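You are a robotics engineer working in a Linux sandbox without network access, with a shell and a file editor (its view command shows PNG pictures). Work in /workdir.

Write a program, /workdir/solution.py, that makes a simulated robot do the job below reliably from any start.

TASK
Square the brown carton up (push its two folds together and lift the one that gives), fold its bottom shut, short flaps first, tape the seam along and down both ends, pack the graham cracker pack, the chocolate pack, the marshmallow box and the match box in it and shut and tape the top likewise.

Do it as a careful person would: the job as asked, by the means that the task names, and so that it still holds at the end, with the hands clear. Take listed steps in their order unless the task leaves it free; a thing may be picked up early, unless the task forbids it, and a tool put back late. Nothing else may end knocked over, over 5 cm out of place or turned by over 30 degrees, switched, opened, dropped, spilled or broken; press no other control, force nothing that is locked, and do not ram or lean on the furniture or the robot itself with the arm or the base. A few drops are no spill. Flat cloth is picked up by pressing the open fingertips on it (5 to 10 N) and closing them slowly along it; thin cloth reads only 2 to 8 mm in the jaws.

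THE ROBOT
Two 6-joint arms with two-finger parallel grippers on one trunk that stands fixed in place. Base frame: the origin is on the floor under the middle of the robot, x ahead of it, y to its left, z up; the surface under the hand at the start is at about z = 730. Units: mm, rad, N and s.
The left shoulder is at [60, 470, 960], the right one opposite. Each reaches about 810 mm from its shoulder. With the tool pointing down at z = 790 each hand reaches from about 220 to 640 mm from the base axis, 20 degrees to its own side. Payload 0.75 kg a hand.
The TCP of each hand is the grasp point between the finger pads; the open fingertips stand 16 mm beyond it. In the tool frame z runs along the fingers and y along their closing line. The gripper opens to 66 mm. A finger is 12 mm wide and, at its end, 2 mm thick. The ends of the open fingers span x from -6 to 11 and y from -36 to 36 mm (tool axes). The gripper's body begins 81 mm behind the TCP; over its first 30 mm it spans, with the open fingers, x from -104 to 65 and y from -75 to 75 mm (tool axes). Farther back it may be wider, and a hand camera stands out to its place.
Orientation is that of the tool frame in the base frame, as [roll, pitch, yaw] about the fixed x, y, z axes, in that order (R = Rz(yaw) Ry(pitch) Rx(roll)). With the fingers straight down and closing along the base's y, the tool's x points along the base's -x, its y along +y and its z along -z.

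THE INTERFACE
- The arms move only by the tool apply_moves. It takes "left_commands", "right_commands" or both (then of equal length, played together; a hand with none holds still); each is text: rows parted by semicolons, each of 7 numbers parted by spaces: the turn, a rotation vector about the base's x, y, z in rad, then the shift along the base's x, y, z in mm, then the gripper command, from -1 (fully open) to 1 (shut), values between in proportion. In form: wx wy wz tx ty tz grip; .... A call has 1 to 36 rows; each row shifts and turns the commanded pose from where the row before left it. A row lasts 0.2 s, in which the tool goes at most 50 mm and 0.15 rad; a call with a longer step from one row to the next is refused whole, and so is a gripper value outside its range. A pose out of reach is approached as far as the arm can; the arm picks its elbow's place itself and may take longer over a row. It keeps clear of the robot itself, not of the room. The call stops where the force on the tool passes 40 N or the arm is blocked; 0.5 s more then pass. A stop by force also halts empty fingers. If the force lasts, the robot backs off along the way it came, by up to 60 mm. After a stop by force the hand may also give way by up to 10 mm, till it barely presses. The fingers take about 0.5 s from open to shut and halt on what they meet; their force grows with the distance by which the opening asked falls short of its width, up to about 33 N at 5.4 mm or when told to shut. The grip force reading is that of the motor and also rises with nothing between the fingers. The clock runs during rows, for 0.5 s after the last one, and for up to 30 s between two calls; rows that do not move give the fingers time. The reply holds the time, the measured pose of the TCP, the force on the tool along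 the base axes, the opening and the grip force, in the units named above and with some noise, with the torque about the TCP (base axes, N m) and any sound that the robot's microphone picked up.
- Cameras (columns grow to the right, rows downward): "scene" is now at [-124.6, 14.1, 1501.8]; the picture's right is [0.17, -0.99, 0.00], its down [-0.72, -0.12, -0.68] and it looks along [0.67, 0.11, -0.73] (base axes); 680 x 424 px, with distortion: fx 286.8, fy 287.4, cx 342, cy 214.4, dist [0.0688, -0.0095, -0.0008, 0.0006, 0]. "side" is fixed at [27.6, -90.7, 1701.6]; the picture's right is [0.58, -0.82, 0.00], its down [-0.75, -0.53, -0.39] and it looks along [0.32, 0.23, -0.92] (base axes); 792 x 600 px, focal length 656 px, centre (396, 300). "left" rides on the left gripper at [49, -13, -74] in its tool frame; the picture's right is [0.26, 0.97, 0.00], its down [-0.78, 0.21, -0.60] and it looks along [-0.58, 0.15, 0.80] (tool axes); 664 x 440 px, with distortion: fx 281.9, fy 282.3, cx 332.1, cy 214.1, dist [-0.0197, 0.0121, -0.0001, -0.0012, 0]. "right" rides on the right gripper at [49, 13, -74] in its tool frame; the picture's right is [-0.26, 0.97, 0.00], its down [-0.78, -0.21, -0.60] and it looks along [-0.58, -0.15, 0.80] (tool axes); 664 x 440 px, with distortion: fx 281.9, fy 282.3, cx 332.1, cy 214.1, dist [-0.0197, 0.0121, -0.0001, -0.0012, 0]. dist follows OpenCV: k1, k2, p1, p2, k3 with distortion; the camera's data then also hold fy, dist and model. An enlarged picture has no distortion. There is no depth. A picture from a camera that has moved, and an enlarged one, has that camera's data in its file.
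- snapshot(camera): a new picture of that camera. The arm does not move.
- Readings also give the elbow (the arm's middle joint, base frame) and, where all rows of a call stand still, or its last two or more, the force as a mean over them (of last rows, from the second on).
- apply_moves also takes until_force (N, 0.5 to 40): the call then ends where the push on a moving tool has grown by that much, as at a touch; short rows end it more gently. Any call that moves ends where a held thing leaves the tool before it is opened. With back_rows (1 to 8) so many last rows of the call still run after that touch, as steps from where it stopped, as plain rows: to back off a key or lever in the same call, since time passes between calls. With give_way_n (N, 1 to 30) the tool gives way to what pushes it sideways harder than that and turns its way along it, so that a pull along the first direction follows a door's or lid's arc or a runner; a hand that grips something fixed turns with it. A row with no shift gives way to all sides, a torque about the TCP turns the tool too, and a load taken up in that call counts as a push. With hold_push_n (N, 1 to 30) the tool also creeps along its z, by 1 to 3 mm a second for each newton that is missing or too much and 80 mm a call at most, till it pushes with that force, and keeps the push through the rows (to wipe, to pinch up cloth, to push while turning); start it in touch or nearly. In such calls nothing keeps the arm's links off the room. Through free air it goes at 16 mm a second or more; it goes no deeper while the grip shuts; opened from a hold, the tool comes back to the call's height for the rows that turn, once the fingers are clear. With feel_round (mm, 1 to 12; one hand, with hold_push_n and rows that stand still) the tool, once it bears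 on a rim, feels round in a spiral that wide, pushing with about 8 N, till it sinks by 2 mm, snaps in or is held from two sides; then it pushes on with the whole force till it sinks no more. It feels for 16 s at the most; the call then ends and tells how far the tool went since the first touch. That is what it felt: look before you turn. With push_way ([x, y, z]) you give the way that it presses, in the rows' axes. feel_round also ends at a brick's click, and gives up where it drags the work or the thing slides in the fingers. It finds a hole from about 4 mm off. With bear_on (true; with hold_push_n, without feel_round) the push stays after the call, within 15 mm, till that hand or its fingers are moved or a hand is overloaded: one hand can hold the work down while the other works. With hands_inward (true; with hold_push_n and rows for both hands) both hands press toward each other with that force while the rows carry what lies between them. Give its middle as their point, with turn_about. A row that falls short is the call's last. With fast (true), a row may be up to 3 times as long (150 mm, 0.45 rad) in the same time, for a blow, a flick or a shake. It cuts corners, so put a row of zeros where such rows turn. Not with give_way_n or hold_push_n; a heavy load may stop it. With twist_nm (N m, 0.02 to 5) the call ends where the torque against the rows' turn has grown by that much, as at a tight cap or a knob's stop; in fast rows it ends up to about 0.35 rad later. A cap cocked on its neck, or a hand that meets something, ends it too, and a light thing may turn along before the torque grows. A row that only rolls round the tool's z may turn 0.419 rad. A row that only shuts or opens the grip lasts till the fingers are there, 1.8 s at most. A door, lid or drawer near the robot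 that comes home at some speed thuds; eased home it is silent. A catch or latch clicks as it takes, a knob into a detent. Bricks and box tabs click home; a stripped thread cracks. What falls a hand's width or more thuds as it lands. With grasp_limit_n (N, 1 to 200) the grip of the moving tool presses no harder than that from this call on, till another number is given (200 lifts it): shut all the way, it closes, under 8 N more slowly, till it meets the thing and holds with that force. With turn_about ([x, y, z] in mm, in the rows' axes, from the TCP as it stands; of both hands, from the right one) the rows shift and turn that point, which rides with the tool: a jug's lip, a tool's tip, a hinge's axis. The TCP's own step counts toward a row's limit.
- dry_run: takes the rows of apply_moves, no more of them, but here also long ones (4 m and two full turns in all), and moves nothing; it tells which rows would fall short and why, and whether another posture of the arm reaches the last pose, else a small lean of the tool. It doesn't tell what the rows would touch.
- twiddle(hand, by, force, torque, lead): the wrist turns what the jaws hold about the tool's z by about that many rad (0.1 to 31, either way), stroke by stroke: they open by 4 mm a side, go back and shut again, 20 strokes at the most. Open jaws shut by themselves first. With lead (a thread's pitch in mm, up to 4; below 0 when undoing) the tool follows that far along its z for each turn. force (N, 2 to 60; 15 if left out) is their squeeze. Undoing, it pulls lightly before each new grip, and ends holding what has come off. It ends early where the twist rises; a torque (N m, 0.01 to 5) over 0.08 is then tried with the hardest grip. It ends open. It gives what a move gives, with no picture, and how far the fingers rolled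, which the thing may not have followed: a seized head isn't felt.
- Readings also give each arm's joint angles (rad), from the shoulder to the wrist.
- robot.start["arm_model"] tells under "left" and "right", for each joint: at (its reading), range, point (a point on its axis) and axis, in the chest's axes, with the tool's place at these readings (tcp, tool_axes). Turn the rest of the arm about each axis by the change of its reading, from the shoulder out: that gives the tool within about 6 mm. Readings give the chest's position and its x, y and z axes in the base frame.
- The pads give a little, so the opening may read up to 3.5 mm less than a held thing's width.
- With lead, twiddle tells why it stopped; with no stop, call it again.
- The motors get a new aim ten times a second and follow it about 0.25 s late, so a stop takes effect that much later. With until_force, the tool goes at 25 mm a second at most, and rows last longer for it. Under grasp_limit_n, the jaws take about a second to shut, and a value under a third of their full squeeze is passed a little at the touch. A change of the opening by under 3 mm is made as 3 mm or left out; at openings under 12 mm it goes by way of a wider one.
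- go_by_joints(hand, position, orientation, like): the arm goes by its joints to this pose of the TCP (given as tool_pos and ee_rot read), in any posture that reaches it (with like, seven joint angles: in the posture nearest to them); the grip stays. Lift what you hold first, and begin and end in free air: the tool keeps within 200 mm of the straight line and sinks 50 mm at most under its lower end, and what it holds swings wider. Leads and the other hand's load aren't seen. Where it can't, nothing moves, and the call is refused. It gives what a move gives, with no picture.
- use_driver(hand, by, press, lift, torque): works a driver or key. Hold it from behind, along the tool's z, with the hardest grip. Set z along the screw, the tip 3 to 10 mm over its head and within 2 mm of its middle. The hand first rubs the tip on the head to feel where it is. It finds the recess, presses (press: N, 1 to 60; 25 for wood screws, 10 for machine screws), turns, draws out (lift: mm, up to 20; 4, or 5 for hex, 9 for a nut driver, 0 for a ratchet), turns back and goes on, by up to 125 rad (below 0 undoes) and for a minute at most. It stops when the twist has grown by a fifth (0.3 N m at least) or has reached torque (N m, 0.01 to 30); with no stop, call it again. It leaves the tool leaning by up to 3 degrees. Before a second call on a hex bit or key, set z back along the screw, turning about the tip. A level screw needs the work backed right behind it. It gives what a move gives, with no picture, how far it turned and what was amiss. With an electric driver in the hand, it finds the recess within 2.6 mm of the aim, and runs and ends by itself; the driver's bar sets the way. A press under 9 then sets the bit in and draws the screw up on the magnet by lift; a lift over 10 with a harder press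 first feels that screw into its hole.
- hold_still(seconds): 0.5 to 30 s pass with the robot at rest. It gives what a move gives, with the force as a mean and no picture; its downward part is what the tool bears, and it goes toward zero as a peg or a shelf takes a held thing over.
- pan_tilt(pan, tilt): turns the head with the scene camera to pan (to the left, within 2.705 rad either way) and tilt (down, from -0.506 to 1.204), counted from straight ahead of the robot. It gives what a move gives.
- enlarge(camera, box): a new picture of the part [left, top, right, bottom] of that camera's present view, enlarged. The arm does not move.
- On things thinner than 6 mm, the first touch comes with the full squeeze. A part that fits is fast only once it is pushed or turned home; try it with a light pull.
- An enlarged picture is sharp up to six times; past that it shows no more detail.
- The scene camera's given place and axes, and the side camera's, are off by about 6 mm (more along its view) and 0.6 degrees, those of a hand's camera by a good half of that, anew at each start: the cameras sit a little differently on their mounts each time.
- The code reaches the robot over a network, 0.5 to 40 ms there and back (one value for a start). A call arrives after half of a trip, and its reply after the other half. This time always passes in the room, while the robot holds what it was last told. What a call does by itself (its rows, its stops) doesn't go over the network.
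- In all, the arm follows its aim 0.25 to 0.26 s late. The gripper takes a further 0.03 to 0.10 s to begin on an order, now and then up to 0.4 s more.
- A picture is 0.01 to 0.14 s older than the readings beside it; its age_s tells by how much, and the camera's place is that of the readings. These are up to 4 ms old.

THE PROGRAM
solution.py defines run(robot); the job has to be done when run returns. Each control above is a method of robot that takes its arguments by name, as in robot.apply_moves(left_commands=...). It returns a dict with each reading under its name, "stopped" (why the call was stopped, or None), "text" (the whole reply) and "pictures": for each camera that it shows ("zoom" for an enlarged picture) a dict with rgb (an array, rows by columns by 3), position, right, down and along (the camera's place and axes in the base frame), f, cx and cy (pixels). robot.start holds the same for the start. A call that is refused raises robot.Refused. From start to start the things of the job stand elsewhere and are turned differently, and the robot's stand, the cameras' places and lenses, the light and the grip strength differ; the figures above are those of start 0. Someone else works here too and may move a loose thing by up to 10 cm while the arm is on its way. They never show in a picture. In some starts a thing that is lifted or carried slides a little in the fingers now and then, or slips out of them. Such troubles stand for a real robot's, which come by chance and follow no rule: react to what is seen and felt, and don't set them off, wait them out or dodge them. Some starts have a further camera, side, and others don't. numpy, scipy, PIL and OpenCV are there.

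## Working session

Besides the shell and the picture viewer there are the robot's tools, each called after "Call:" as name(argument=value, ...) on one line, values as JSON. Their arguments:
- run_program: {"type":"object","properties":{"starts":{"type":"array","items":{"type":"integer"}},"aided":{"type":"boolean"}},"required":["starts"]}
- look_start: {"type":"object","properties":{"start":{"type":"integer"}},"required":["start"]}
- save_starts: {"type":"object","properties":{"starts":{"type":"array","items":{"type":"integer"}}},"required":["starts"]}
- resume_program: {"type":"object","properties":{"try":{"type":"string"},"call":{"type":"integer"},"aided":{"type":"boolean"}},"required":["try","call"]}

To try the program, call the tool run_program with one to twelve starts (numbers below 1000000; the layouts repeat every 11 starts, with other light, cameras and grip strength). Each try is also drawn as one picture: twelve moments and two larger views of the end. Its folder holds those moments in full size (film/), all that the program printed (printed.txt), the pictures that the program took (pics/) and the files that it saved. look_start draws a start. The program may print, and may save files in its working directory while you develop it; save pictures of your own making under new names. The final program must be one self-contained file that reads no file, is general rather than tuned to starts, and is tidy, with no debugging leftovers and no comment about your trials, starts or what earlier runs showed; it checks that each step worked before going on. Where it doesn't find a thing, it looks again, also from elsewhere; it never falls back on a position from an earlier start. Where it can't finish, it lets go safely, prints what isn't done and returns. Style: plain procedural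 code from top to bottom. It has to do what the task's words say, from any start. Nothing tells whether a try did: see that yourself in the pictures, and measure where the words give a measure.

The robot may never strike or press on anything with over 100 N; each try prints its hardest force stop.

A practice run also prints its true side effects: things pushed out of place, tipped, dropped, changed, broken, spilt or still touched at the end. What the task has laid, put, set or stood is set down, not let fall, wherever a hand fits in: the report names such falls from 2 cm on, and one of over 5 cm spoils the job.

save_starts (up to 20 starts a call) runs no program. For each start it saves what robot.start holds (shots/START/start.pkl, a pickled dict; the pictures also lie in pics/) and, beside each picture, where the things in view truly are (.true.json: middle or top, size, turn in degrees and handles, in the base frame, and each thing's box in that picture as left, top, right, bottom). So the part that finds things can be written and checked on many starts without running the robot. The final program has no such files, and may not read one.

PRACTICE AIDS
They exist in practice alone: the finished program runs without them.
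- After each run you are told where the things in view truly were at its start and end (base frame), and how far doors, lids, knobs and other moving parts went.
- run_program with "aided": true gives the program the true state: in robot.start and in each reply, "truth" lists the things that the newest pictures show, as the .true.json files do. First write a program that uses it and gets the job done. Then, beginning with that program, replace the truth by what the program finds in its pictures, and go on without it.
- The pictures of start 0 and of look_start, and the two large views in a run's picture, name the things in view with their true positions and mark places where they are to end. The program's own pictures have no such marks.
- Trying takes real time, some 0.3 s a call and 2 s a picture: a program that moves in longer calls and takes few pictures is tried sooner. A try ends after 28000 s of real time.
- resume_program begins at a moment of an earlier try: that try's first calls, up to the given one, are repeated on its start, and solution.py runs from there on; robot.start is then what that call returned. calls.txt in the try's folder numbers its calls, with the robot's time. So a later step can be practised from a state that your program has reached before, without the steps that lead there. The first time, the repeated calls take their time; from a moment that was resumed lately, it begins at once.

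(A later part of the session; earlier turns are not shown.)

Call:
run_program(starts=[0,1,2,3,4,5,6,7,8,9,10,66], aided=true)

```text
start 0: the program ran to its end; ended at 1246 s after 760 calls; force stops 0; side effects: campfire box back bottom is still touched; campfire box front bottom is still touched; picture: runs/112_start0/film.png
truly, at the start (base frame, mm): brown carton middle [384.0, -29.0, 732.0], turned -94.0 degrees; graham cracker pack middle [295.0, 337.0, 750.0], turned -72.0 degrees; brown carton inside top [340.0, -26.0, 813.0], turned -94.0 degrees; chocolate pack middle [383.0, 172.0, 743.0], turned -79.0 degrees; marshmallow box middle [476.0, 308.0, 751.0], turned -150.0 degrees; match box middle [539.0, 140.0, 743.0], turned 140.0 degrees; brown carton back wall middle [373.0, -188.0, 741.0], turned to 178.0 degrees (shut 90.0, open 0.0); brown carton back top flap middle [464.0, -195.0, 741.0], turned to 0.0 degrees (shut 90.0, open 0.0); brown carton left wall middle [386.0, 6.0, 738.0], turned to 2.0 degrees (shut 90.0, open 0.0); brown carton front top flap middle [475.0, -35.0, 732.0], turned to 0.0 degrees (shut 90.0, open 0.0); brown carton left top flap middle [474.0, 0.0, 738.0], turned to 0.0 degrees (shut 90.0, open 0.0); brown carton back bottom flap middle [282.0, -182.0, 741.0], turned to 0.0 degrees (shut 90.0, open 0.0); brown carton front bottom flap middle [293.0, -23.0, 732.0], turned to 0.0 degrees (shut 90.0, open 0.0); brown carton left bottom flap middle [299.0, 12.0, 738.0], turned to 0.0 degrees (shut 90.0, open 0.0); leaflet middle [728.0, -8.0, 863.0], turned -90.0 degrees; red tape gun middle [476.0, -451.0, 759.0], turned 14.0 degrees
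truly, at the end (base frame, mm): brown carton middle [371.0, -48.0, 861.0], turned 172.0 degrees; graham cracker pack middle [295.0, 337.0, 750.0], turned -72.0 degrees; brown carton inside top [360.0, -129.0, 906.0], turned 172.0 degrees; chocolate pack middle [401.0, 409.0, 743.0], turned -91.0 degrees; marshmallow box middle [476.0, 308.0, 751.0], turned -150.0 degrees; match box middle [537.0, 203.0, 743.0], turned -180.0 degrees; brown carton right bottom flap middle [281.0, -120.0, 908.0], turned to 89.7 degrees (shut 90.0, open 0.0); brown carton front bottom flap middle [366.0, -89.0, 914.0], turned to 86.7 degrees (shut 90.0, open 0.0); brown carton back bottom flap middle [348.0, -169.0, 914.0], turned to 87.1 degrees (shut 90.0, open 0.0); brown carton right wall middle [241.0, -113.0, 861.0], turned to 87.6 degrees (shut 90.0, open 0.0); brown carton back wall middle [342.0, -209.0, 861.0], turned to 92.4 degrees (shut 90.0, open 0.0); brown carton left bottom flap middle [433.0, -138.0, 908.0], turned to 89.6 degrees (shut 90.0, open 0.0); brown carton right top flap middle [241.0, -113.0, 774.0], turned to 0.0 degrees (shut 90.0, open 0.0); brown carton left wall middle [473.0, -145.0, 861.0], turned to 87.6 degrees (shut 90.0, open 0.0); brown carton front top flap middle [371.0, -48.0, 770.0], turned to -0.7 degrees (shut 90.0, open 0.0); brown carton back top flap middle [343.0, -207.0, 770.0], turned to 3.1 degrees (shut 90.0, open 0.0)
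truly, parts that move: brown carton back wall turns from 90 (shut) to 0 (open) degrees: 178 at the start, 45 to 178 on the way, 92.4 at the end; brown carton back top flap turns from 90 (shut) to 0 (open) degrees: 0 at the start, -1.7 to 5.2 on the way, 3.1 at the end; brown carton left wall turns from 90 (shut) to 0 (open) degrees: 2 at the start, 2 to 135 on the way, 87.6 at the end; brown carton front top flap turns from 90 (shut) to 0 (open) degrees: 0 at the start, -3.7 to 2.8 on the way, -0.7 at the end; brown carton left top flap turns from 90 (shut) to 0 (open) degrees: 0 at the start, 0 to 1.4 on the way, 1.3 at the end; brown carton back bottom flap turns from 90 (shut) to 0 (open) degrees: 0 at the start, -14.3 to 90.3 on the way, 87.1 at the end; brown carton front bottom flap turns from 90 (shut) to 0 (open) degrees: 0 at the start, 0 to 90.3 on the way, 86.7 at the end; brown carton left bottom flap turns from 90 (shut) to 0 (open) degrees: 0 at the start, 0 to 144 on the way, 89.6 at the end
Going after the tape gun, as the tape gun lies where it cannot be slid.
Going after the tape gun, as the tape gun slipped.
Going after the tape gun, as a pose is out of reach.
Going after the tape gun, as the tape gun is not in sight.
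Going after the tape gun, as the tape gun slipped.
Going after the tape gun, as the tape gun is not in sight.
Going after the tape gun, as the tape gun is not in sight.

start 1: the program ran to its end; ended at 765 s after 442 calls; force stops 0; side effects: campfire box back bottom is still touched; campfire box front bottom is still touched; picture: runs/112_start1/film.png
truly, at the start (base frame, mm): brown carton middle [377.0, 23.0, 732.0], turned -57.0 degrees; graham cracker pack middle [358.0, 307.0, 750.0], turned 100.0 degrees; brown carton inside top [339.0, -1.0, 813.0], turned -57.0 degrees; chocolate pack middle [549.0, 248.0, 743.0], turned -86.0 degrees; marshmallow box middle [448.0, 300.0, 751.0], turned -83.0 degrees; match box middle [658.0, 205.0, 743.0], turned 140.0 degrees; brown carton left bottom flap middle [284.0, 5.0, 738.0], turned to 0.0 degrees (shut 90.0, open 0.0); brown carton front bottom flap middle [300.0, -26.0, 732.0], turned to 0.0 degrees (shut 90.0, open 0.0); brown carton left wall middle [358.0, 53.0, 738.0], turned to 2.0 degrees (shut 90.0, open 0.0); brown carton back bottom flap middle [387.0, -161.0, 741.0], turned to 0.0 degrees (shut 90.0, open 0.0); brown carton back wall middle [463.0, -111.0, 741.0], turned to 178.0 degrees (shut 90.0, open 0.0); brown carton left top flap middle [431.0, 100.0, 738.0], turned to 0.0 degrees (shut 90.0, open 0.0); brown carton front top flap middle [453.0, 73.0, 732.0], turned to 0.0 degrees (shut 90.0, open 0.0); brown carton back top flap middle [540.0, -62.0, 741.0], turned to 0.0 degrees (shut 90.0, open 0.0); red tape gun middle [410.0, -370.0, 759.0], turned 13.0 degrees
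truly, at the end (base frame, mm): brown carton middle [377.0, -50.0, 861.0], turned 170.0 degrees; graham cracker pack middle [358.0, 307.0, 750.0], turned 100.0 degrees; brown carton inside top [362.0, -130.0, 906.0], turned 170.0 degrees; chocolate pack middle [549.0, 248.0, 743.0], turned -86.0 degrees; marshmallow box middle [448.0, 300.0, 751.0], turned -83.0 degrees; match box middle [599.0, 374.0, 743.0], turned -179.0 degrees; brown carton right bottom flap middle [287.0, -117.0, 908.0], turned to 90.0 degrees (shut 90.0, open 0.0); brown carton front bottom flap middle [370.0, -90.0, 912.0], turned to 90.3 degrees (shut 90.0, open 0.0); brown carton back bottom flap middle [354.0, -171.0, 912.0], turned to 90.3 degrees (shut 90.0, open 0.0); brown carton right wall middle [247.0, -109.0, 861.0], turned to 89.5 degrees (shut 90.0, open 0.0); brown carton back wall middle [347.0, -211.0, 861.0], turned to 90.5 degrees (shut 90.0, open 0.0); brown carton left bottom flap middle [437.0, -144.0, 908.0], turned to 90.0 degrees (shut 90.0, open 0.0); brown carton right top flap middle [247.0, -109.0, 774.0], turned to -0.0 degrees (shut 90.0, open 0.0); brown carton front top flap middle [378.0, -46.0, 770.0], turned to -4.7 degrees (shut 90.0, open 0.0); brown carton left wall middle [477.0, -151.0, 861.0], turned to 89.5 degrees (shut 90.0, open 0.0); brown carton back top flap middle [347.0, -207.0, 770.0], turned to 5.4 degrees (shut 90.0, open 0.0)
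truly, parts that move: brown carton left bottom flap turns from 90 (shut) to 0 (open) degrees: 0 at the start, 0 to 143.5 on the way, 90 at the end; brown carton front bottom flap turns from 90 (shut) to 0 (open) degrees: 0 at the start, 0 to 90.3 on the way, 90.3 at the end; brown carton left wall turns from 90 (shut) to 0 (open) degrees: 2 at the start, 2 to 135 on the way, 89.5 at the end; brown carton back bottom flap turns from 90 (shut) to 0 (open) degrees: 0 at the start, -14 to 90.3 on the way, 90.3 at the end; brown carton back wall turns from 90 (shut) to 0 (open) degrees: 178 at the start, 45 to 178 on the way, 90.5 at the end; brown carton left top flap turns from 90 (shut) to 0 (open) degrees: 0 at the start, 0 to 0 on the way, 0 at the end; brown carton front top flap turns from 90 (shut) to 0 (open) degrees: 0 at the start, -5.9 to 2.9 on the way, -4.7 at the end; brown carton back top flap turns from 90 (shut) to 0 (open) degrees: 0 at the start, -2 to 6.5 on the way, 5.4 at the end
Going after the tape gun, as the tape gun lies where it cannot be slid.
Going after the tape gun, as the tape gun lies out of reach.
Going after the tape gun, as the tape gun lies where it cannot be slid.
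Going after the tape gun, as the tape gun lies out of reach.
Going after the tape gun, as the tape gun lies where it cannot be slid.
Going after the tape gun, as the tape gun lies out of reach.
Going after the tape gun, as the tape gun lies where it cannot be slid.
Going after the tape gun, as the tape gun lies out of reach.
Going after the tape gun, as the tape gun lies where it cannot be slid.
Going after the tape gun, as the tape gun lies out of reach.
Going after the tape gun, as the tape gun lies where it cannot be slid.
Going after the tape gun, as the tape gun lies out of reach.
Going after the tape gun, as the tape gun lies where it cannot be slid.

start 2: the program ran to its end; ended at 896 s after 540 calls; force stops 0; side effects: campfire box back bottom is still touched; campfire box front bottom is still touched; picture: runs/112_start2/film.png
truly, at the start (base frame, mm): brown carton middle [439.0, -80.0, 732.0], turned -119.0 degrees; graham cracker pack middle [489.0, 311.0, 750.0], turned 13.0 degrees; brown carton inside top [400.0, -59.0, 813.0], turned -119.0 degrees; chocolate pack middle [403.0, 165.0, 743.0], turned -96.0 degrees; marshmallow box middle [642.0, 262.0, 751.0], turned 76.0 degrees; match box middle [525.0, 90.0, 743.0], turned -6.0 degrees; brown carton back bottom flap middle [283.0, -177.0, 741.0], turned to 0.0 degrees (shut 90.0, open 0.0); brown carton left bottom flap middle [379.0, -7.0, 738.0], turned to 0.0 degrees (shut 90.0, open 0.0); brown carton right bottom flap middle [269.0, -210.0, 735.0], turned to -0.0 degrees (shut 90.0, open 0.0); brown carton front bottom flap middle [359.0, -36.0, 732.0], turned to 0.0 degrees (shut 90.0, open 0.0); brown carton back wall middle [363.0, -221.0, 741.0],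 turned to 178.0 degrees (shut 90.0, open 0.0); brown carton left wall middle [456.0, -49.0, 738.0], turned to 2.0 degrees (shut 90.0, open 0.0); brown carton back top flap middle [443.0, -264.0, 741.0], turned to 0.0 degrees (shut 90.0, open 0.0); brown carton front top flap middle [519.0, -124.0, 732.0], turned to 0.0 degrees (shut 90.0, open 0.0); brown carton left top flap middle [533.0, -91.0, 738.0], turned to 0.0 degrees (shut 90.0, open 0.0)
truly, at the end (base frame, mm): brown carton middle [381.0, -43.0, 861.0], turned 168.0 degrees; graham cracker pack middle [489.0, 311.0, 750.0], turned 13.0 degrees; brown carton inside top [365.0, -123.0, 906.0], turned 168.0 degrees; chocolate pack middle [380.0, 229.0, 743.0], turned -89.0 degrees; marshmallow box middle [602.0, 430.0, 751.0], turned 0.0 degrees; match box middle [540.0, 208.0, 743.0], turned 1.0 degrees; brown carton right bottom flap middle [289.0, -108.0, 908.0], turned to 90.0 degrees (shut 90.0, open 0.0); brown carton front bottom flap middle [373.0, -83.0, 912.0], turned to 90.3 degrees (shut 90.0, open 0.0); brown carton back bottom flap middle [353.0, -163.0, 912.0], turned to 90.3 degrees (shut 90.0, open 0.0); brown carton right wall middle [249.0, -100.0, 861.0], turned to 88.7 degrees (shut 90.0, open 0.0); brown carton back wall middle [345.0, -203.0, 861.0], turned to 91.3 degrees (shut 90.0, open 0.0); brown carton left bottom flap middle [438.0, -137.0, 908.0], turned to 90.0 degrees (shut 90.0, open 0.0); brown carton right top flap middle [249.0, -99.0, 774.0], turned to 0.0 degrees (shut 90.0, open 0.0); brown carton left wall middle [478.0, -146.0, 861.0], turned to 88.7 degrees (shut 90.0, open 0.0); brown carton front top flap middle [382.0, -41.0, 770.0], turned to -2.4 degrees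 (shut 90.0, open 0.0); brown carton back top flap middle [346.0, -201.0, 770.0], turned to 2.9 degrees (shut 90.0, open 0.0)
truly, parts that move: brown carton back bottom flap turns from 90 (shut) to 0 (open) degrees: 0 at the start, -14.8 to 90.3 on the way, 90.3 at the end; brown carton left bottom flap turns from 90 (shut) to 0 (open) degrees: 0 at the start, 0 to 143.5 on the way, 90 at the end; brown carton right bottom flap turns from 90 (shut) to 0 (open) degrees: -0 at the start, -0 to 143 on the way, 90 at the end; brown carton front bottom flap turns from 90 (shut) to 0 (open) degrees: 0 at the start, 0 to 90.3 on the way, 90.3 at the end; brown carton back wall turns from 90 (shut) to 0 (open) degrees: 178 at the start, 45 to 178 on the way, 91.3 at the end; brown carton left wall turns from 90 (shut) to 0 (open) degrees: 2 at the start, 2 to 135 on the way, 88.7 at the end; brown carton back top flap turns from 90 (shut) to 0 (open) degrees: 0 at the start, -0.7 to 3.4 on the way, 2.9 at the end; brown carton front top flap turns from 90 (shut) to 0 (open) degrees: 0 at the start, -2.9 to 2.1 on the way, -2.4 at the end
Going after the tape gun, as the tape gun is not in sight.
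Going after the tape gun, as the tape gun lies out of reach.
Going after the tape gun, as the tape gun is not in sight.
Going after the tape gun, as the tape gun lies out of reach.
Going after the tape gun, as the tape gun is not in sight.
Going after the tape gun, as the tape gun lies out of reach.
Going after the tape gun, as the tape gun is not in sight.
Going after the tape gun, as the tape gun lies out of reach.
Going after the tape gun, as the tape gun is not in sight.
Going after the tape gun, as the tape gun lies out of reach.
Going after the tape gun, as the tape gun is not in sight.
Going after the tape gun, as the tape gun lies out of reach.
Going after the tape gun, as the tape gun is not in sight.

start 3: the program ran to its end; ended at 854 s after 568 calls; force stops 0; side effects: campfire box back bottom is still touched; campfire box front bottom is still touched; picture: runs/112_start3/film.png
truly, at the start (base frame, mm): brown carton middle [389.0, -9.0, 732.0], turned -66.0 degrees; graham cracker pack middle [323.0, 296.0, 750.0], turned -99.0 degrees; brown carton inside top [348.0, -27.0, 813.0], turned -66.0 degrees; chocolate pack middle [413.0, 215.0, 743.0], turned -90.0 degrees; marshmallow box middle [534.0, 270.0, 751.0], turned -111.0 degrees; match box middle [585.0, 124.0, 743.0], turned 83.0 degrees; brown carton left bottom flap middle [295.0, -12.0, 738.0], turned to 0.0 degrees (shut 90.0, open 0.0); brown carton front bottom flap middle [305.0, -46.0, 732.0], turned to 0.0 degrees (shut 90.0, open 0.0); brown carton left wall middle [374.0, 23.0, 738.0], turned to 2.0 degrees (shut 90.0, open 0.0); brown carton back bottom flap middle [371.0, -192.0, 741.0], turned to 0.0 degrees (shut 90.0, open 0.0); brown carton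 back wall middle [454.0, -155.0, 741.0], turned to 178.0 degrees (shut 90.0, open 0.0); brown carton left top flap middle [454.0, 59.0, 738.0], turned to 0.0 degrees (shut 90.0, open 0.0); brown carton front top flap middle [472.0, 29.0, 732.0], turned to 0.0 degrees (shut 90.0, open 0.0); brown carton back top flap middle [538.0, -117.0, 741.0], turned to 0.0 degrees (shut 90.0, open 0.0); red tape gun middle [582.0, -378.0, 759.0], turned 32.0 degrees
truly, at the end (base frame, mm): brown carton middle [388.0, -43.0, 861.0], turned 169.0 degrees; graham cracker pack middle [323.0, 296.0, 750.0], turned -99.0 degrees; brown carton inside top [372.0, -123.0, 906.0], turned 169.0 degrees; chocolate pack middle [428.0, 235.0, 743.0], turned -90.0 degrees; marshmallow box middle [534.0, 270.0, 751.0], turned -111.0 degrees; match box middle [465.0, 376.0, 743.0], turned 91.0 degrees; brown carton right bottom flap middle [297.0, -108.0, 908.0], turned to 90.0 degrees (shut 90.0, open 0.0); brown carton front bottom flap middle [380.0, -82.0, 912.0], turned to 90.3 degrees (shut 90.0, open 0.0); brown carton back bottom flap middle [364.0, -163.0, 912.0], turned to 90.3 degrees (shut 90.0, open 0.0); brown carton right wall middle [257.0, -100.0, 861.0], turned to 89.9 degrees (shut 90.0, open 0.0); brown carton back wall middle [356.0, -203.0, 861.0], turned to 90.1 degrees (shut 90.0, open 0.0); brown carton left bottom flap middle [447.0, -138.0, 908.0], turned to 90.0 degrees (shut 90.0, open 0.0); brown carton right top flap middle [257.0, -100.0, 774.0], turned to -0.0 degrees (shut 90.0, open 0.0); brown carton left wall middle [486.0, -146.0, 861.0], turned to 89.9 degrees (shut 90.0, open 0.0); brown carton front top flap middle [388.0, -40.0, 770.0], turned to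 -3.4 degrees (shut 90.0, open 0.0); brown carton back top flap middle [356.0, -200.0, 770.0], turned to 4.2 degrees (shut 90.0, open 0.0)
truly, parts that move: brown carton left bottom flap turns from 90 (shut) to 0 (open) degrees: 0 at the start, 0 to 144.5 on the way, 90 at the end; brown carton front bottom flap turns from 90 (shut) to 0 (open) degrees: 0 at the start, 0 to 90.3 on the way, 90.3 at the end; brown carton left wall turns from 90 (shut) to 0 (open) degrees: 2 at the start, 2 to 135 on the way, 89.9 at the end; brown carton back bottom flap turns from 90 (shut) to 0 (open) degrees: 0 at the start, -15.2 to 90.3 on the way, 90.3 at the end; brown carton back wall turns from 90 (shut) to 0 (open) degrees: 178 at the start, 45 to 178 on the way, 90.1 at the end; brown carton left top flap turns from 90 (shut) to 0 (open) degrees: 0 at the start, 0 to 0 on the way, 0 at the end; brown carton front top flap turns from 90 (shut) to 0 (open) degrees: 0 at the start, -4.7 to 2.5 on the way, -3.4 at the end; brown carton back top flap turns from 90 (shut) to 0 (open) degrees: 0 at the start, -0.8 to 5.3 on the way, 4.2 at the end
Going after the tape gun, as the tape gun lies where it cannot be slid.

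start 4: the program ran to its end; ended at 1647 s after 1100 calls; force stops 5, the hardest at 40 N; side effects: campfire box back bottom is still touched; campfire box front bottom is still touched; picture: runs/112_start4/film.png
truly, at the start (base frame, mm): brown carton middle [400.0, -4.0, 732.0], turned -88.0 degrees; graham cracker pack middle [306.0, 280.0, 750.0], turned -117.0 degrees; brown carton inside top [355.0, -5.0, 813.0], turned -88.0 degrees; chocolate pack middle [407.0, 206.0, 743.0], turned -97.0 degrees; marshmallow box middle [530.0, 290.0, 751.0], turned 20.0 degrees; match box middle [576.0, 170.0, 743.0], turned 37.0 degrees; brown carton left bottom flap middle [311.0, 28.0, 738.0], turned to 0.0 degrees (shut 90.0, open 0.0); brown carton front bottom flap middle [309.0, -7.0, 732.0], turned to 0.0 degrees (shut 90.0, open 0.0); brown carton left wall middle [399.0, 31.0, 738.0], turned to 2.0 degrees (shut 90.0, open 0.0); brown carton back bottom flap middle [315.0, -167.0, 741.0], turned to 0.0 degrees (shut 90.0, open 0.0); brown carton back wall middle [406.0, -163.0, 741.0], turned to 178.0 degrees (shut 90.0, open 0.0); brown carton left top flap middle [486.0, 35.0, 738.0], turned to 0.0 degrees (shut 90.0, open 0.0); brown carton front top flap middle [491.0, 0.0, 732.0], turned to 0.0 degrees (shut 90.0, open 0.0); brown carton back top flap middle [498.0, -160.0, 741.0], turned to 0.0 degrees (shut 90.0, open 0.0)
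truly, at the end (base frame, mm): brown carton middle [379.0, -41.0, 861.0], turned 168.0 degrees; graham cracker pack middle [306.0, 280.0, 750.0], turned -117.0 degrees; brown carton inside top [362.0, -121.0, 906.0], turned 168.0 degrees; chocolate pack middle [415.0, 234.0, 743.0], turned -90.0 degrees; marshmallow box middle [529.0, 295.0, 751.0], turned 21.0 degrees; match box middle [556.0, 214.0, 743.0], turned 0.0 degrees; brown carton right bottom flap middle [285.0, -107.0, 908.0], turned to 89.7 degrees (shut 90.0, open 0.0); brown carton front bottom flap middle [371.0, -81.0, 914.0], turned to 88.0 degrees (shut 90.0, open 0.0); brown carton back bottom flap middle [349.0, -161.0, 913.0], turned to 88.4 degrees (shut 90.0, open 0.0); brown carton right wall middle [245.0, -97.0, 861.0], turned to 88.0 degrees (shut 90.0, open 0.0); brown carton back wall middle [340.0, -200.0, 861.0], turned to 92.0 degrees (shut 90.0, open 0.0); brown carton left bottom flap middle [434.0, -135.0, 908.0], turned to 89.7 degrees (shut 90.0, open 0.0); brown carton right top flap middle [245.0, -97.0, 774.0], turned to 0.0 degrees (shut 90.0, open 0.0); brown carton left wall middle [474.0, -145.0, 861.0], turned to 88.0 degrees (shut 90.0, open 0.0); brown carton front top flap middle [379.0, -41.0, 770.0], turned to -1.0 degrees (shut 90.0, open 0.0); brown carton back top flap middle [341.0, -199.0, 770.0], turned to 2.2 degrees (shut 90.0, open 0.0)
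truly, parts that move: brown carton left bottom flap turns from 90 (shut) to 0 (open) degrees: 0 at the start, 0 to 143.8 on the way, 89.7 at the end; brown carton front bottom flap turns from 90 (shut) to 0 (open) degrees: 0 at the start, -0.3 to 90.3 on the way, 88 at the end; brown carton left wall turns from 90 (shut) to 0 (open) degrees: 2 at the start, 2 to 135 on the way, 88 at the end; brown carton back bottom flap turns from 90 (shut) to 0 (open) degrees: 0 at the start, -14 to 90.3 on the way, 88.4 at the end; brown carton back wall turns from 90 (shut) to 0 (open) degrees: 178 at the start, 45 to 178 on the way, 92 at the end; brown carton left top flap turns from 90 (shut) to 0 (open) degrees: 0 at the start, 0 to 0.9 on the way, 0.7 at the end; brown carton front top flap turns from 90 (shut) to 0 (open) degrees: 0 at the start, -4.4 to 2.4 on the way, -1 at the end; brown carton back top flap turns from 90 (shut) to 0 (open) degrees: 0 at the start, -1.7 to 4.5 on the way, 2.2 at the end
Trying again, as the chocolate pack slipped from the fingers.
Trying again, as the match box slipped from the fingers.
Trying again, as the folds do not give.
Going after the tape gun, as the tape gun is not in sight.
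Going after the tape gun, as the tape gun is not in sight.
Going after the tape gun, as the tape gun slipped.
Going after the tape gun, as the tape gun is not in sight.
Going after the tape gun, as the tape gun lies where it cannot be slid.
Going after the tape gun, as the tape gun lies out of reach.
Going after the tape gun, as the tape gun lies where it cannot be slid.
Going after the tape gun, as the tape gun lies out of reach.
Going after the tape gun, as the tape gun lies where it cannot be slid.
Going after the tape gun, as the tape gun lies out of reach.
Going after the tape gun, as the tape gun lies where it cannot be slid.
Going after the tape gun, as the tape gun lies out of reach.
Going after the tape gun, as the tape gun lies where it cannot be slid.
Going after the tape gun, as the tape gun lies out of reach.
Going after the tape gun, as the tape gun lies where it cannot be slid.
Going after the tape gun, as the tape gun lies out of reach.
Going after the tape gun, as the tape gun lies where it cannot be slid.

start 5: the program ran to its end; ended at 1112 s after 677 calls; force stops 0; side effects: campfire box back bottom is still touched; campfire box front bottom is still touched; picture: runs/112_start5/film.png
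truly, at the start (base frame, mm): brown carton middle [420.0, 32.0, 732.0], turned -80.0 degrees; graham cracker pack middle [233.0, 279.0, 750.0], turned -79.0 degrees; brown carton inside top [376.0, 24.0, 813.0], turned -80.0 degrees; chocolate pack middle [334.0, 307.0, 743.0], turned -88.0 degrees; marshmallow box middle [490.0, 386.0, 751.0], turned -136.0 degrees; match box middle [454.0, 224.0, 743.0], turned 7.0 degrees; brown carton front bottom flap middle [330.0, 15.0, 732.0], turned to 0.0 degrees (shut 90.0, open 0.0); brown carton left bottom flap middle [328.0, 51.0, 738.0], turned to 0.0 degrees (shut 90.0, open 0.0); brown carton back bottom flap middle [359.0, -142.0, 741.0], turned to 0.0 degrees (shut 90.0, open 0.0); brown carton left wall middle [414.0, 66.0, 738.0], turned to 2.0 degrees (shut 90.0, open 0.0); brown carton back wall middle [449.0, -125.0, 741.0], turned to 178.0 degrees (shut 90.0, open 0.0); brown carton left top flap middle [500.0, 82.0, 738.0], turned to 0.0 degrees (shut 90.0, open 0.0); brown carton front top flap middle [510.0, 49.0, 732.0], turned to 0.0 degrees (shut 90.0, open 0.0); brown carton back top flap middle [539.0, -109.0, 741.0], turned to 0.0 degrees (shut 90.0, open 0.0)
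truly, at the end (base frame, mm): brown carton middle [388.0, -34.0, 861.0], turned 172.0 degrees; graham cracker pack middle [280.0, 451.0, 750.0], turned -90.0 degrees; brown carton inside top [377.0, -115.0, 906.0], turned 172.0 degrees; chocolate pack middle [334.0, 307.0, 743.0], turned -88.0 degrees; marshmallow box middle [490.0, 386.0, 751.0], turned -136.0 degrees; match box middle [454.0, 224.0, 743.0], turned 7.0 degrees; brown carton right bottom flap middle [299.0, -106.0, 908.0], turned to 90.0 degrees (shut 90.0, open 0.0); brown carton back bottom flap middle [366.0, -155.0, 912.0], turned to 90.3 degrees (shut 90.0, open 0.0); brown carton front bottom flap middle [383.0, -74.0, 912.0], turned to 90.3 degrees (shut 90.0, open 0.0); brown carton right wall middle [259.0, -99.0, 861.0], turned to 87.9 degrees (shut 90.0, open 0.0); brown carton back wall middle [361.0, -195.0, 861.0], turned to 92.1 degrees (shut 90.0, open 0.0); brown carton left bottom flap middle [450.0, -123.0, 908.0], turned to 90.0 degrees (shut 90.0, open 0.0); brown carton right top flap middle [259.0, -99.0, 774.0], turned to -0.0 degrees (shut 90.0, open 0.0); brown carton left wall middle [490.0, -130.0, 861.0], turned to 87.9 degrees (shut 90.0, open 0.0); brown carton front top flap middle [388.0, -33.0, 770.0], turned to -0.3 degrees (shut 90.0, open 0.0); brown carton back top flap middle [361.0, -194.0, 770.0], turned to 0.8 degrees (shut 90.0, open 0.0)
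truly, parts that move: brown carton front bottom flap turns from 90 (shut) to 0 (open) degrees: 0 at the start, 0 to 90.3 on the way, 90.3 at the end; brown carton left bottom flap turns from 90 (shut) to 0 (open) degrees: 0 at the start, 0 to 144.2 on the way, 90 at the end; brown carton back bottom flap turns from 90 (shut) to 0 (open) degrees: 0 at the start, -14.9 to 90.3 on the way, 90.3 at the end; brown carton left wall turns from 90 (shut) to 0 (open) degrees: 2 at the start, 2 to 135 on the way, 87.9 at the end; brown carton back wall turns from 90 (shut) to 0 (open) degrees: 178 at the start, 45 to 178 on the way, 92.1 at the end; brown carton left top flap turns from 90 (shut) to 0 (open) degrees: 0 at the start, 0 to 0 on the way, 0 at the end; brown carton front top flap turns from 90 (shut) to 0 (open) degrees: 0 at the start, -4.9 to 2.2 on the way, -0.3 at the end; brown carton back top flap turns from 90 (shut) to 0 (open) degrees: 0 at the start, -0.8 to 5.3 on the way, 0.8 at the end
Going after the tape gun, as a thing is not where it was.
Going after the tape gun, as the tape gun is not in sight.
Going after the tape gun, as the tape gun is not in sight.
Going after the tape gun, as the tape gun is not in sight.

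start 6: the program ran to its end; ended at 1231 s after 733 calls; force stops 0; side effects: campfire box back bottom is still touched; campfire box front bottom is still touched; picture: runs/112_start6/film.png
truly, at the start (base frame, mm): brown carton middle [388.0, 40.0, 732.0], turned -88.0 degrees; graham cracker pack middle [253.0, 255.0, 750.0], turned -87.0 degrees; brown carton inside top [344.0, 39.0, 813.0], turned -88.0 degrees; chocolate pack middle [344.0, 247.0, 743.0], turned -94.0 degrees; marshmallow box middle [470.0, 338.0, 751.0], turned -94.0 degrees; match box middle [576.0, 254.0, 743.0], turned 98.0 degrees; brown carton back bottom flap middle [302.0, -122.0, 741.0], turned to 0.0 degrees (shut 90.0, open 0.0); brown carton front bottom flap middle [297.0, 38.0, 732.0], turned to 0.0 degrees (shut 90.0, open 0.0); brown carton left bottom flap middle [300.0, 73.0, 738.0], turned to 0.0 degrees (shut 90.0, open 0.0); brown carton back wall middle [393.0, -120.0, 741.0], turned to 178.0 degrees (shut 90.0, open 0.0); brown carton left wall middle [387.0, 75.0, 738.0], turned to 2.0 degrees (shut 90.0, open 0.0); brown carton back top flap middle [484.0, -117.0, 741.0], turned to 0.0 degrees (shut 90.0, open 0.0); brown carton front top flap middle [480.0, 43.0, 732.0], turned to 0.0 degrees (shut 90.0, open 0.0); brown carton left top flap middle [475.0, 78.0, 738.0], turned to 0.0 degrees (shut 90.0, open 0.0); red tape gun middle [417.0, -351.0, 759.0], turned 33.0 degrees
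truly, at the end (base frame, mm): brown carton middle [392.0, -81.0, 861.0], turned 121.0 degrees; graham cracker pack middle [285.0, 388.0, 750.0], turned -90.0 degrees; chocolate pack middle [344.0, 247.0, 743.0], turned -94.0 degrees; marshmallow box middle [470.0, 338.0, 751.0], turned -94.0 degrees; match box middle [576.0, 254.0, 743.0], turned 98.0 degrees; brown carton back bottom flap middle [284.0, -139.0, 912.0], turned to 90.3 degrees (shut 90.0, open 0.0); brown carton front bottom flap middle [357.0, -102.0, 912.0], turned to 90.3 degrees (shut 90.0, open 0.0); brown carton right bottom flap middle [280.0, -56.0, 908.0], turned to 90.0 degrees (shut 90.0, open 0.0); brown carton left bottom flap middle [361.0, -185.0, 908.0], turned to 90.0 degrees (shut 90.0, open 0.0); brown carton back wall middle [249.0, -159.0, 861.0], turned to 92.3 degrees (shut 90.0, open 0.0); brown carton right wall middle [261.0, -20.0, 861.0], turned to 87.7 degrees (shut 90.0, open 0.0); brown carton left wall middle [380.0, -221.0, 861.0], turned to 87.7 degrees (shut 90.0, open 0.0); brown carton back top flap middle [247.0, -160.0, 770.0], turned to -2.8 degrees (shut 90.0, open 0.0); brown carton front top flap middle [390.0, -83.0, 770.0], turned to 4.6 degrees (shut 90.0, open 0.0); brown carton left top flap middle [379.0, -220.0, 774.0], turned to 1.3 degrees (shut 90.0, open 0.0); red tape gun middle [506.0, -425.0, 759.0], turned -40.0 degrees
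truly, parts that move: brown carton back bottom flap turns from 90 (shut) to 0 (open) degrees: 0 at the start, -14.6 to 90.3 on the way, 90.3 at the end; brown carton front bottom flap turns from 90 (shut) to 0 (open) degrees: 0 at the start, 0 to 90.3 on the way, 90.3 at the end; brown carton left bottom flap turns from 90 (shut) to 0 (open) degrees: 0 at the start, 0 to 144 on the way, 90 at the end; brown carton back wall turns from 90 (shut) to 0 (open) degrees: 178 at the start, 45 to 178 on the way, 92.3 at the end; brown carton left wall turns from 90 (shut) to 0 (open) degrees: 2 at the start, 2 to 135 on the way, 87.7 at the end; brown carton back top flap turns from 90 (shut) to 0 (open) degrees: 0 at the start, -3.1 to 5.5 on the way, -2.8 at the end; brown carton front top flap turns from 90 (shut) to 0 (open) degrees: 0 at the start, -3.8 to 4.9 on the way, 4.6 at the end; brown carton left top flap turns from 90 (shut) to 0 (open) degrees: 0 at the start, 0 to 1.5 on the way, 1.3 at the end
Going after the tape gun, as the tape gun lies where it cannot be slid.
Going after the tape gun, as the tape gun is not in sight.
Going after the tape gun, as the tape gun is not in sight.
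Going after the tape gun, as the tape gun is not in sight.
Going after the tape gun, as the tape gun is not in sight.

start 7: the program ran to its end; ended at 1271 s after 770 calls; force stops 0; side effects: campfire box back bottom is still touched; campfire box front bottom is still touched; picture: runs/112_start7/film.png
truly, at the start (base frame, mm): brown carton middle [434.0, 16.0, 732.0], turned -99.0 degrees; graham cracker pack middle [288.0, 284.0, 750.0], turned -83.0 degrees; brown carton inside top [390.0, 23.0, 813.0], turned -99.0 degrees; chocolate pack middle [395.0, 224.0, 743.0], turned -94.0 degrees; marshmallow box middle [477.0, 292.0, 751.0], turned 84.0 degrees; match box middle [597.0, 215.0, 743.0], turned 84.0 degrees; brown carton back bottom flap middle [318.0, -127.0, 741.0], turned to 0.0 degrees (shut 90.0, open 0.0); brown carton front bottom flap middle [343.0, 31.0, 732.0], turned to 0.0 degrees (shut 90.0, open 0.0); brown carton left bottom flap middle [353.0, 65.0, 738.0], turned to 0.0 degrees (shut 90.0, open 0.0); brown carton right bottom flap middle [316.0, -162.0, 735.0], turned to -0.0 degrees (shut 90.0, open 0.0); brown carton back wall middle [408.0, -142.0, 741.0], turned to 178.0 degrees (shut 90.0, open 0.0); brown carton left wall middle [439.0, 51.0, 738.0], turned to 2.0 degrees (shut 90.0, open 0.0); brown carton left top flap middle [525.0, 37.0, 738.0], turned to 0.0 degrees (shut 90.0, open 0.0); brown carton back top flap middle [498.0, -156.0, 741.0], turned to 0.0 degrees (shut 90.0, open 0.0); brown carton front top flap middle [524.0, 2.0, 732.0], turned to 0.0 degrees (shut 90.0, open 0.0)
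truly, at the end (base frame, mm): brown carton middle [379.0, -55.0, 861.0], turned 163.0 degrees; graham cracker pack middle [288.0, 284.0, 750.0], turned -83.0 degrees; brown carton inside top [355.0, -133.0, 906.0], turned 163.0 degrees; chocolate pack middle [395.0, 224.0, 743.0], turned -94.0 degrees; marshmallow box middle [477.0, 292.0, 751.0], turned 84.0 degrees; match box middle [596.0, 315.0, 743.0], turned 89.0 degrees; brown carton right bottom flap middle [278.0, -111.0, 909.0], turned to 89.6 degrees (shut 90.0, open 0.0); brown carton back bottom flap middle [336.0, -171.0, 917.0], turned to 83.6 degrees (shut 90.0, open 0.0); brown carton front bottom flap middle [367.0, -94.0, 917.0], turned to 83.4 degrees (shut 90.0, open 0.0); brown carton right wall middle [240.0, -97.0, 861.0], turned to 87.6 degrees (shut 90.0, open 0.0); brown carton back wall middle [324.0, -209.0, 861.0], turned to 92.4 degrees (shut 90.0, open 0.0); brown carton left bottom flap middle [425.0, -154.0, 909.0], turned to 89.6 degrees (shut 90.0, open 0.0); brown carton right top flap middle [240.0, -97.0, 774.0], turned to 0.0 degrees (shut 90.0, open 0.0); brown carton left wall middle [463.0, -167.0, 861.0], turned to 87.6 degrees (shut 90.0, open 0.0); brown carton back top flap middle [324.0, -208.0, 770.0], turned to 1.3 degrees (shut 90.0, open 0.0); brown carton front top flap middle [379.0, -55.0, 770.0], turned to -0.2 degrees (shut 90.0, open 0.0)
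truly, parts that move: brown carton back bottom flap turns from 90 (shut) to 0 (open) degrees: 0 at the start, -13 to 90.3 on the way, 83.6 at the end; brown carton front bottom flap turns from 90 (shut) to 0 (open) degrees: 0 at the start, 0 to 90.3 on the way, 83.4 at the end; brown carton left bottom flap turns from 90 (shut) to 0 (open) degrees: 0 at the start, 0 to 143.6 on the way, 89.6 at the end; brown carton right bottom flap turns from 90 (shut) to 0 (open) degrees: -0 at the start, -0 to 142.7 on the way, 89.6 at the end; brown carton back wall turns from 90 (shut) to 0 (open) degrees: 178 at the start, 45 to 178 on the way, 92.4 at the end; brown carton left wall turns from 90 (shut) to 0 (open) degrees: 2 at the start, 2 to 135 on the way, 87.6 at the end; brown carton left top flap turns from 90 (shut) to 0 (open) degrees: 0 at the start, 0 to 0.4 on the way, 0.3 at the end; brown carton back top flap turns from 90 (shut) to 0 (open) degrees: 0 at the start, -2.3 to 4 on the way, 1.3 at the end
Going after the tape gun, as the tape gun lies where it cannot be slid.
Going after the tape gun, as the tape gun slipped.
Going after the tape gun, as the tape gun lies where it cannot be slid.
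Going after the tape gun, as the tape gun slipped.
Going after the tape gun, as the tape gun lies where it cannot be slid.
Going after the tape gun, as the tape gun slipped.
Going after the tape gun, as a pose is out of reach.
Going after the tape gun, as the tape gun is not in sight.
Going after the tape gun, as the tape gun slipped.
Going after the tape gun, as the tape gun is not in sight.
Going after the tape gun, as the tape gun slipped.
Going after the tape gun, as the tape gun is not in sight.

start 8: the program ran to its end; ended at 1198 s after 712 calls; force stops 0; side effects: campfire box back bottom is still touched; campfire box front bottom is still touched; picture: runs/112_start8/film.png
truly, at the start (base frame, mm): brown carton middle [370.0, 19.0, 732.0], turned -68.0 degrees; graham cracker pack middle [284.0, 259.0, 750.0], turned -86.0 degrees; brown carton inside top [329.0, 2.0, 813.0], turned -68.0 degrees; chocolate pack middle [372.0, 323.0, 743.0], turned -87.0 degrees; marshmallow box middle [504.0, 303.0, 751.0], turned -97.0 degrees; match box middle [601.0, 321.0, 743.0], turned -47.0 degrees; brown carton left bottom flap middle [276.0, 18.0, 738.0], turned to 0.0 degrees (shut 90.0, open 0.0); brown carton front bottom flap middle [286.0, -16.0, 732.0], turned to 0.0 degrees (shut 90.0, open 0.0); brown carton left top flap middle [438.0, 85.0, 738.0], turned to 0.0 degrees (shut 90.0, open 0.0); brown carton left wall middle [357.0, 51.0, 738.0], turned to 2.0 degrees (shut 90.0, open 0.0); brown carton back bottom flap middle [347.0, -164.0, 741.0], turned to 0.0 degrees (shut 90.0, open 0.0); brown carton back wall middle [431.0, -129.0, 741.0], turned to 178.0 degrees (shut 90.0, open 0.0); brown carton front top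 flap middle [455.0, 54.0, 732.0], turned to 0.0 degrees (shut 90.0, open 0.0); brown carton back top flap middle [516.0, -94.0, 741.0], turned to 0.0 degrees (shut 90.0, open 0.0)
truly, at the end (base frame, mm): brown carton middle [380.0, -47.0, 861.0], turned 170.0 degrees; graham cracker pack middle [284.0, 259.0, 750.0], turned -86.0 degrees; brown carton inside top [366.0, -127.0, 906.0], turned 170.0 degrees; chocolate pack middle [372.0, 323.0, 743.0], turned -87.0 degrees; marshmallow box middle [504.0, 303.0, 751.0], turned -97.0 degrees; match box middle [601.0, 321.0, 743.0], turned -47.0 degrees; brown carton right bottom flap middle [291.0, -114.0, 908.0], turned to 90.0 degrees (shut 90.0, open 0.0); brown carton front bottom flap middle [373.0, -87.0, 912.0], turned to 90.3 degrees (shut 90.0, open 0.0); brown carton back bottom flap middle [358.0, -168.0, 912.0], turned to 90.3 degrees (shut 90.0, open 0.0); brown carton right wall middle [250.0, -107.0, 861.0], turned to 89.8 degrees (shut 90.0, open 0.0); brown carton back wall middle [351.0, -208.0, 861.0], turned to 90.2 degrees (shut 90.0, open 0.0); brown carton left bottom flap middle [440.0, -141.0, 908.0], turned to 90.0 degrees (shut 90.0, open 0.0); brown carton right top flap middle [251.0, -106.0, 774.0], turned to -0.0 degrees (shut 90.0, open 0.0); brown carton left wall middle [481.0, -148.0, 861.0], turned to 89.8 degrees (shut 90.0, open 0.0); brown carton front top flap middle [380.0, -45.0, 770.0], turned to -1.8 degrees (shut 90.0, open 0.0); brown carton back top flap middle [352.0, -205.0, 770.0], turned to 4.3 degrees (shut 90.0, open 0.0)
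truly, parts that move: brown carton left bottom flap turns from 90 (shut) to 0 (open) degrees: 0 at the start, 0 to 143.9 on the way, 90 at the end; brown carton front bottom flap turns from 90 (shut) to 0 (open) degrees: 0 at the start, 0 to 90.3 on the way, 90.3 at the end; brown carton left top flap turns from 90 (shut) to 0 (open) degrees: 0 at the start, 0 to 0.3 on the way, 0.3 at the end; brown carton left wall turns from 90 (shut) to 0 (open) degrees: 2 at the start, 2 to 135 on the way, 89.8 at the end; brown carton back bottom flap turns from 90 (shut) to 0 (open) degrees: 0 at the start, -14.5 to 90.3 on the way, 90.3 at the end; brown carton back wall turns from 90 (shut) to 0 (open) degrees: 178 at the start, 45 to 178 on the way, 90.2 at the end; brown carton front top flap turns from 90 (shut) to 0 (open) degrees: 0 at the start, -5.9 to 2.5 on the way, -1.8 at the end; brown carton back top flap turns from 90 (shut) to 0 (open) degrees: 0 at the start, -0.9 to 8.5 on the way, 4.3 at the end
Going after the tape gun, as the tape gun is not in sight.
Going after the tape gun, as the tape gun is not in sight.
Going after the tape gun, as the tape gun is not in sight.
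Going after the tape gun, as the tape gun is not in sight.
Going after the tape gun, as the tape gun is not in sight.

start 9: the program ran to its end; ended at 1086 s after 633 calls; force stops 0; side effects: campfire box back bottom is still touched; campfire box front bottom is still touched; picture: runs/112_start9/film.png
truly, at the start (base frame, mm): brown carton middle [338.0, 14.0, 732.0], turned -93.0 degrees; graham cracker pack middle [296.0, 313.0, 750.0], turned 79.0 degrees; brown carton inside top [294.0, 17.0, 813.0], turned -93.0 degrees; chocolate pack middle [377.0, 244.0, 743.0], turned -89.0 degrees; marshmallow box middle [545.0, 270.0, 751.0], turned -63.0 degrees; match box middle [540.0, 73.0, 743.0], turned 76.0 degrees; brown carton left bottom flap middle [253.0, 54.0, 738.0], turned to 0.0 degrees (shut 90.0, open 0.0); brown carton front bottom flap middle [247.0, 19.0, 732.0], turned to 0.0 degrees (shut 90.0, open 0.0); brown carton left wall middle [340.0, 49.0, 738.0], turned to 2.0 degrees (shut 90.0, open 0.0); brown carton back wall middle [329.0, -146.0, 741.0], turned to 178.0 degrees (shut 90.0, open 0.0); brown carton back bottom flap middle [238.0, -140.0, 741.0], turned to 0.0 degrees (shut 90.0, open 0.0); brown carton left top flap middle [428.0, 44.0, 738.0], turned to 0.0 degrees (shut 90.0, open 0.0); brown carton front top flap middle [430.0, 9.0, 732.0], turned to 0.0 degrees (shut 90.0, open 0.0); brown carton back top flap middle [420.0, -151.0, 741.0], turned to 0.0 degrees (shut 90.0, open 0.0)
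truly, at the end (base frame, mm): brown carton middle [383.0, -47.0, 861.0], turned 168.0 degrees; graham cracker pack middle [296.0, 313.0, 750.0], turned 79.0 degrees; brown carton inside top [366.0, -127.0, 906.0], turned 168.0 degrees; chocolate pack middle [377.0, 244.0, 743.0], turned -89.0 degrees; marshmallow box middle [545.0, 270.0, 751.0], turned -63.0 degrees; match box middle [486.0, 369.0, 743.0], turned 1.0 degrees; brown carton right bottom flap middle [290.0, -112.0, 908.0], turned to 90.0 degrees (shut 90.0, open 0.0); brown carton front bottom flap middle [374.0, -87.0, 912.0], turned to 90.3 degrees (shut 90.0, open 0.0); brown carton back bottom flap middle [355.0, -167.0, 912.0], turned to 90.3 degrees (shut 90.0, open 0.0); brown carton right wall middle [250.0, -103.0, 861.0], turned to 88.9 degrees (shut 90.0, open 0.0); brown carton back wall middle [346.0, -207.0, 861.0], turned to 91.1 degrees (shut 90.0, open 0.0); brown carton left bottom flap middle [439.0, -142.0, 908.0], turned to 90.0 degrees (shut 90.0, open 0.0); brown carton right top flap middle [250.0, -103.0, 774.0], turned to 0.0 degrees (shut 90.0, open 0.0); brown carton left wall middle [479.0, -151.0, 861.0], turned to 88.9 degrees (shut 90.0, open 0.0); brown carton front top flap middle [383.0, -45.0, 770.0], turned to -2.6 degrees (shut 90.0, open 0.0); brown carton back top flap middle [347.0, -204.0, 770.0], turned to 3.5 degrees (shut 90.0, open 0.0)
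truly, parts that move: brown carton left bottom flap turns from 90 (shut) to 0 (open) degrees: 0 at the start, 0 to 144 on the way, 90 at the end; brown carton front bottom flap turns from 90 (shut) to 0 (open) degrees: 0 at the start, 0 to 90.3 on the way, 90.3 at the end; brown carton left wall turns from 90 (shut) to 0 (open) degrees: 2 at the start, 2 to 135 on the way, 88.9 at the end; brown carton back wall turns from 90 (shut) to 0 (open) degrees: 178 at the start, 45 to 178 on the way, 91.1 at the end; brown carton back bottom flap turns from 90 (shut) to 0 (open) degrees: 0 at the start, -15 to 90.3 on the way, 90.3 at the end; brown carton left top flap turns from 90 (shut) to 0 (open) degrees: 0 at the start, 0 to 0.1 on the way, 0.1 at the end; brown carton front top flap turns from 90 (shut) to 0 (open) degrees: 0 at the start, -4.6 to 2.6 on the way, -2.6 at the end; brown carton back top flap turns from 90 (shut) to 0 (open) degrees: 0 at the start, -0.6 to 5.4 on the way, 3.5 at the end
Going after the tape gun, as the tape gun lies where it cannot be slid.
Going after the tape gun, as the tape gun is not in sight.
Going after the tape gun, as the tape gun lies where it cannot be slid.
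Going after the tape gun, as the tape gun lies out of reach.
Going after the tape gun, as the tape gun lies where it cannot be slid.
Going after the tape gun, as the fingers came down on something.
Going after the tape gun, as the tape gun lies where it cannot be slid.
Going after the tape gun, as the tape gun lies out of reach.
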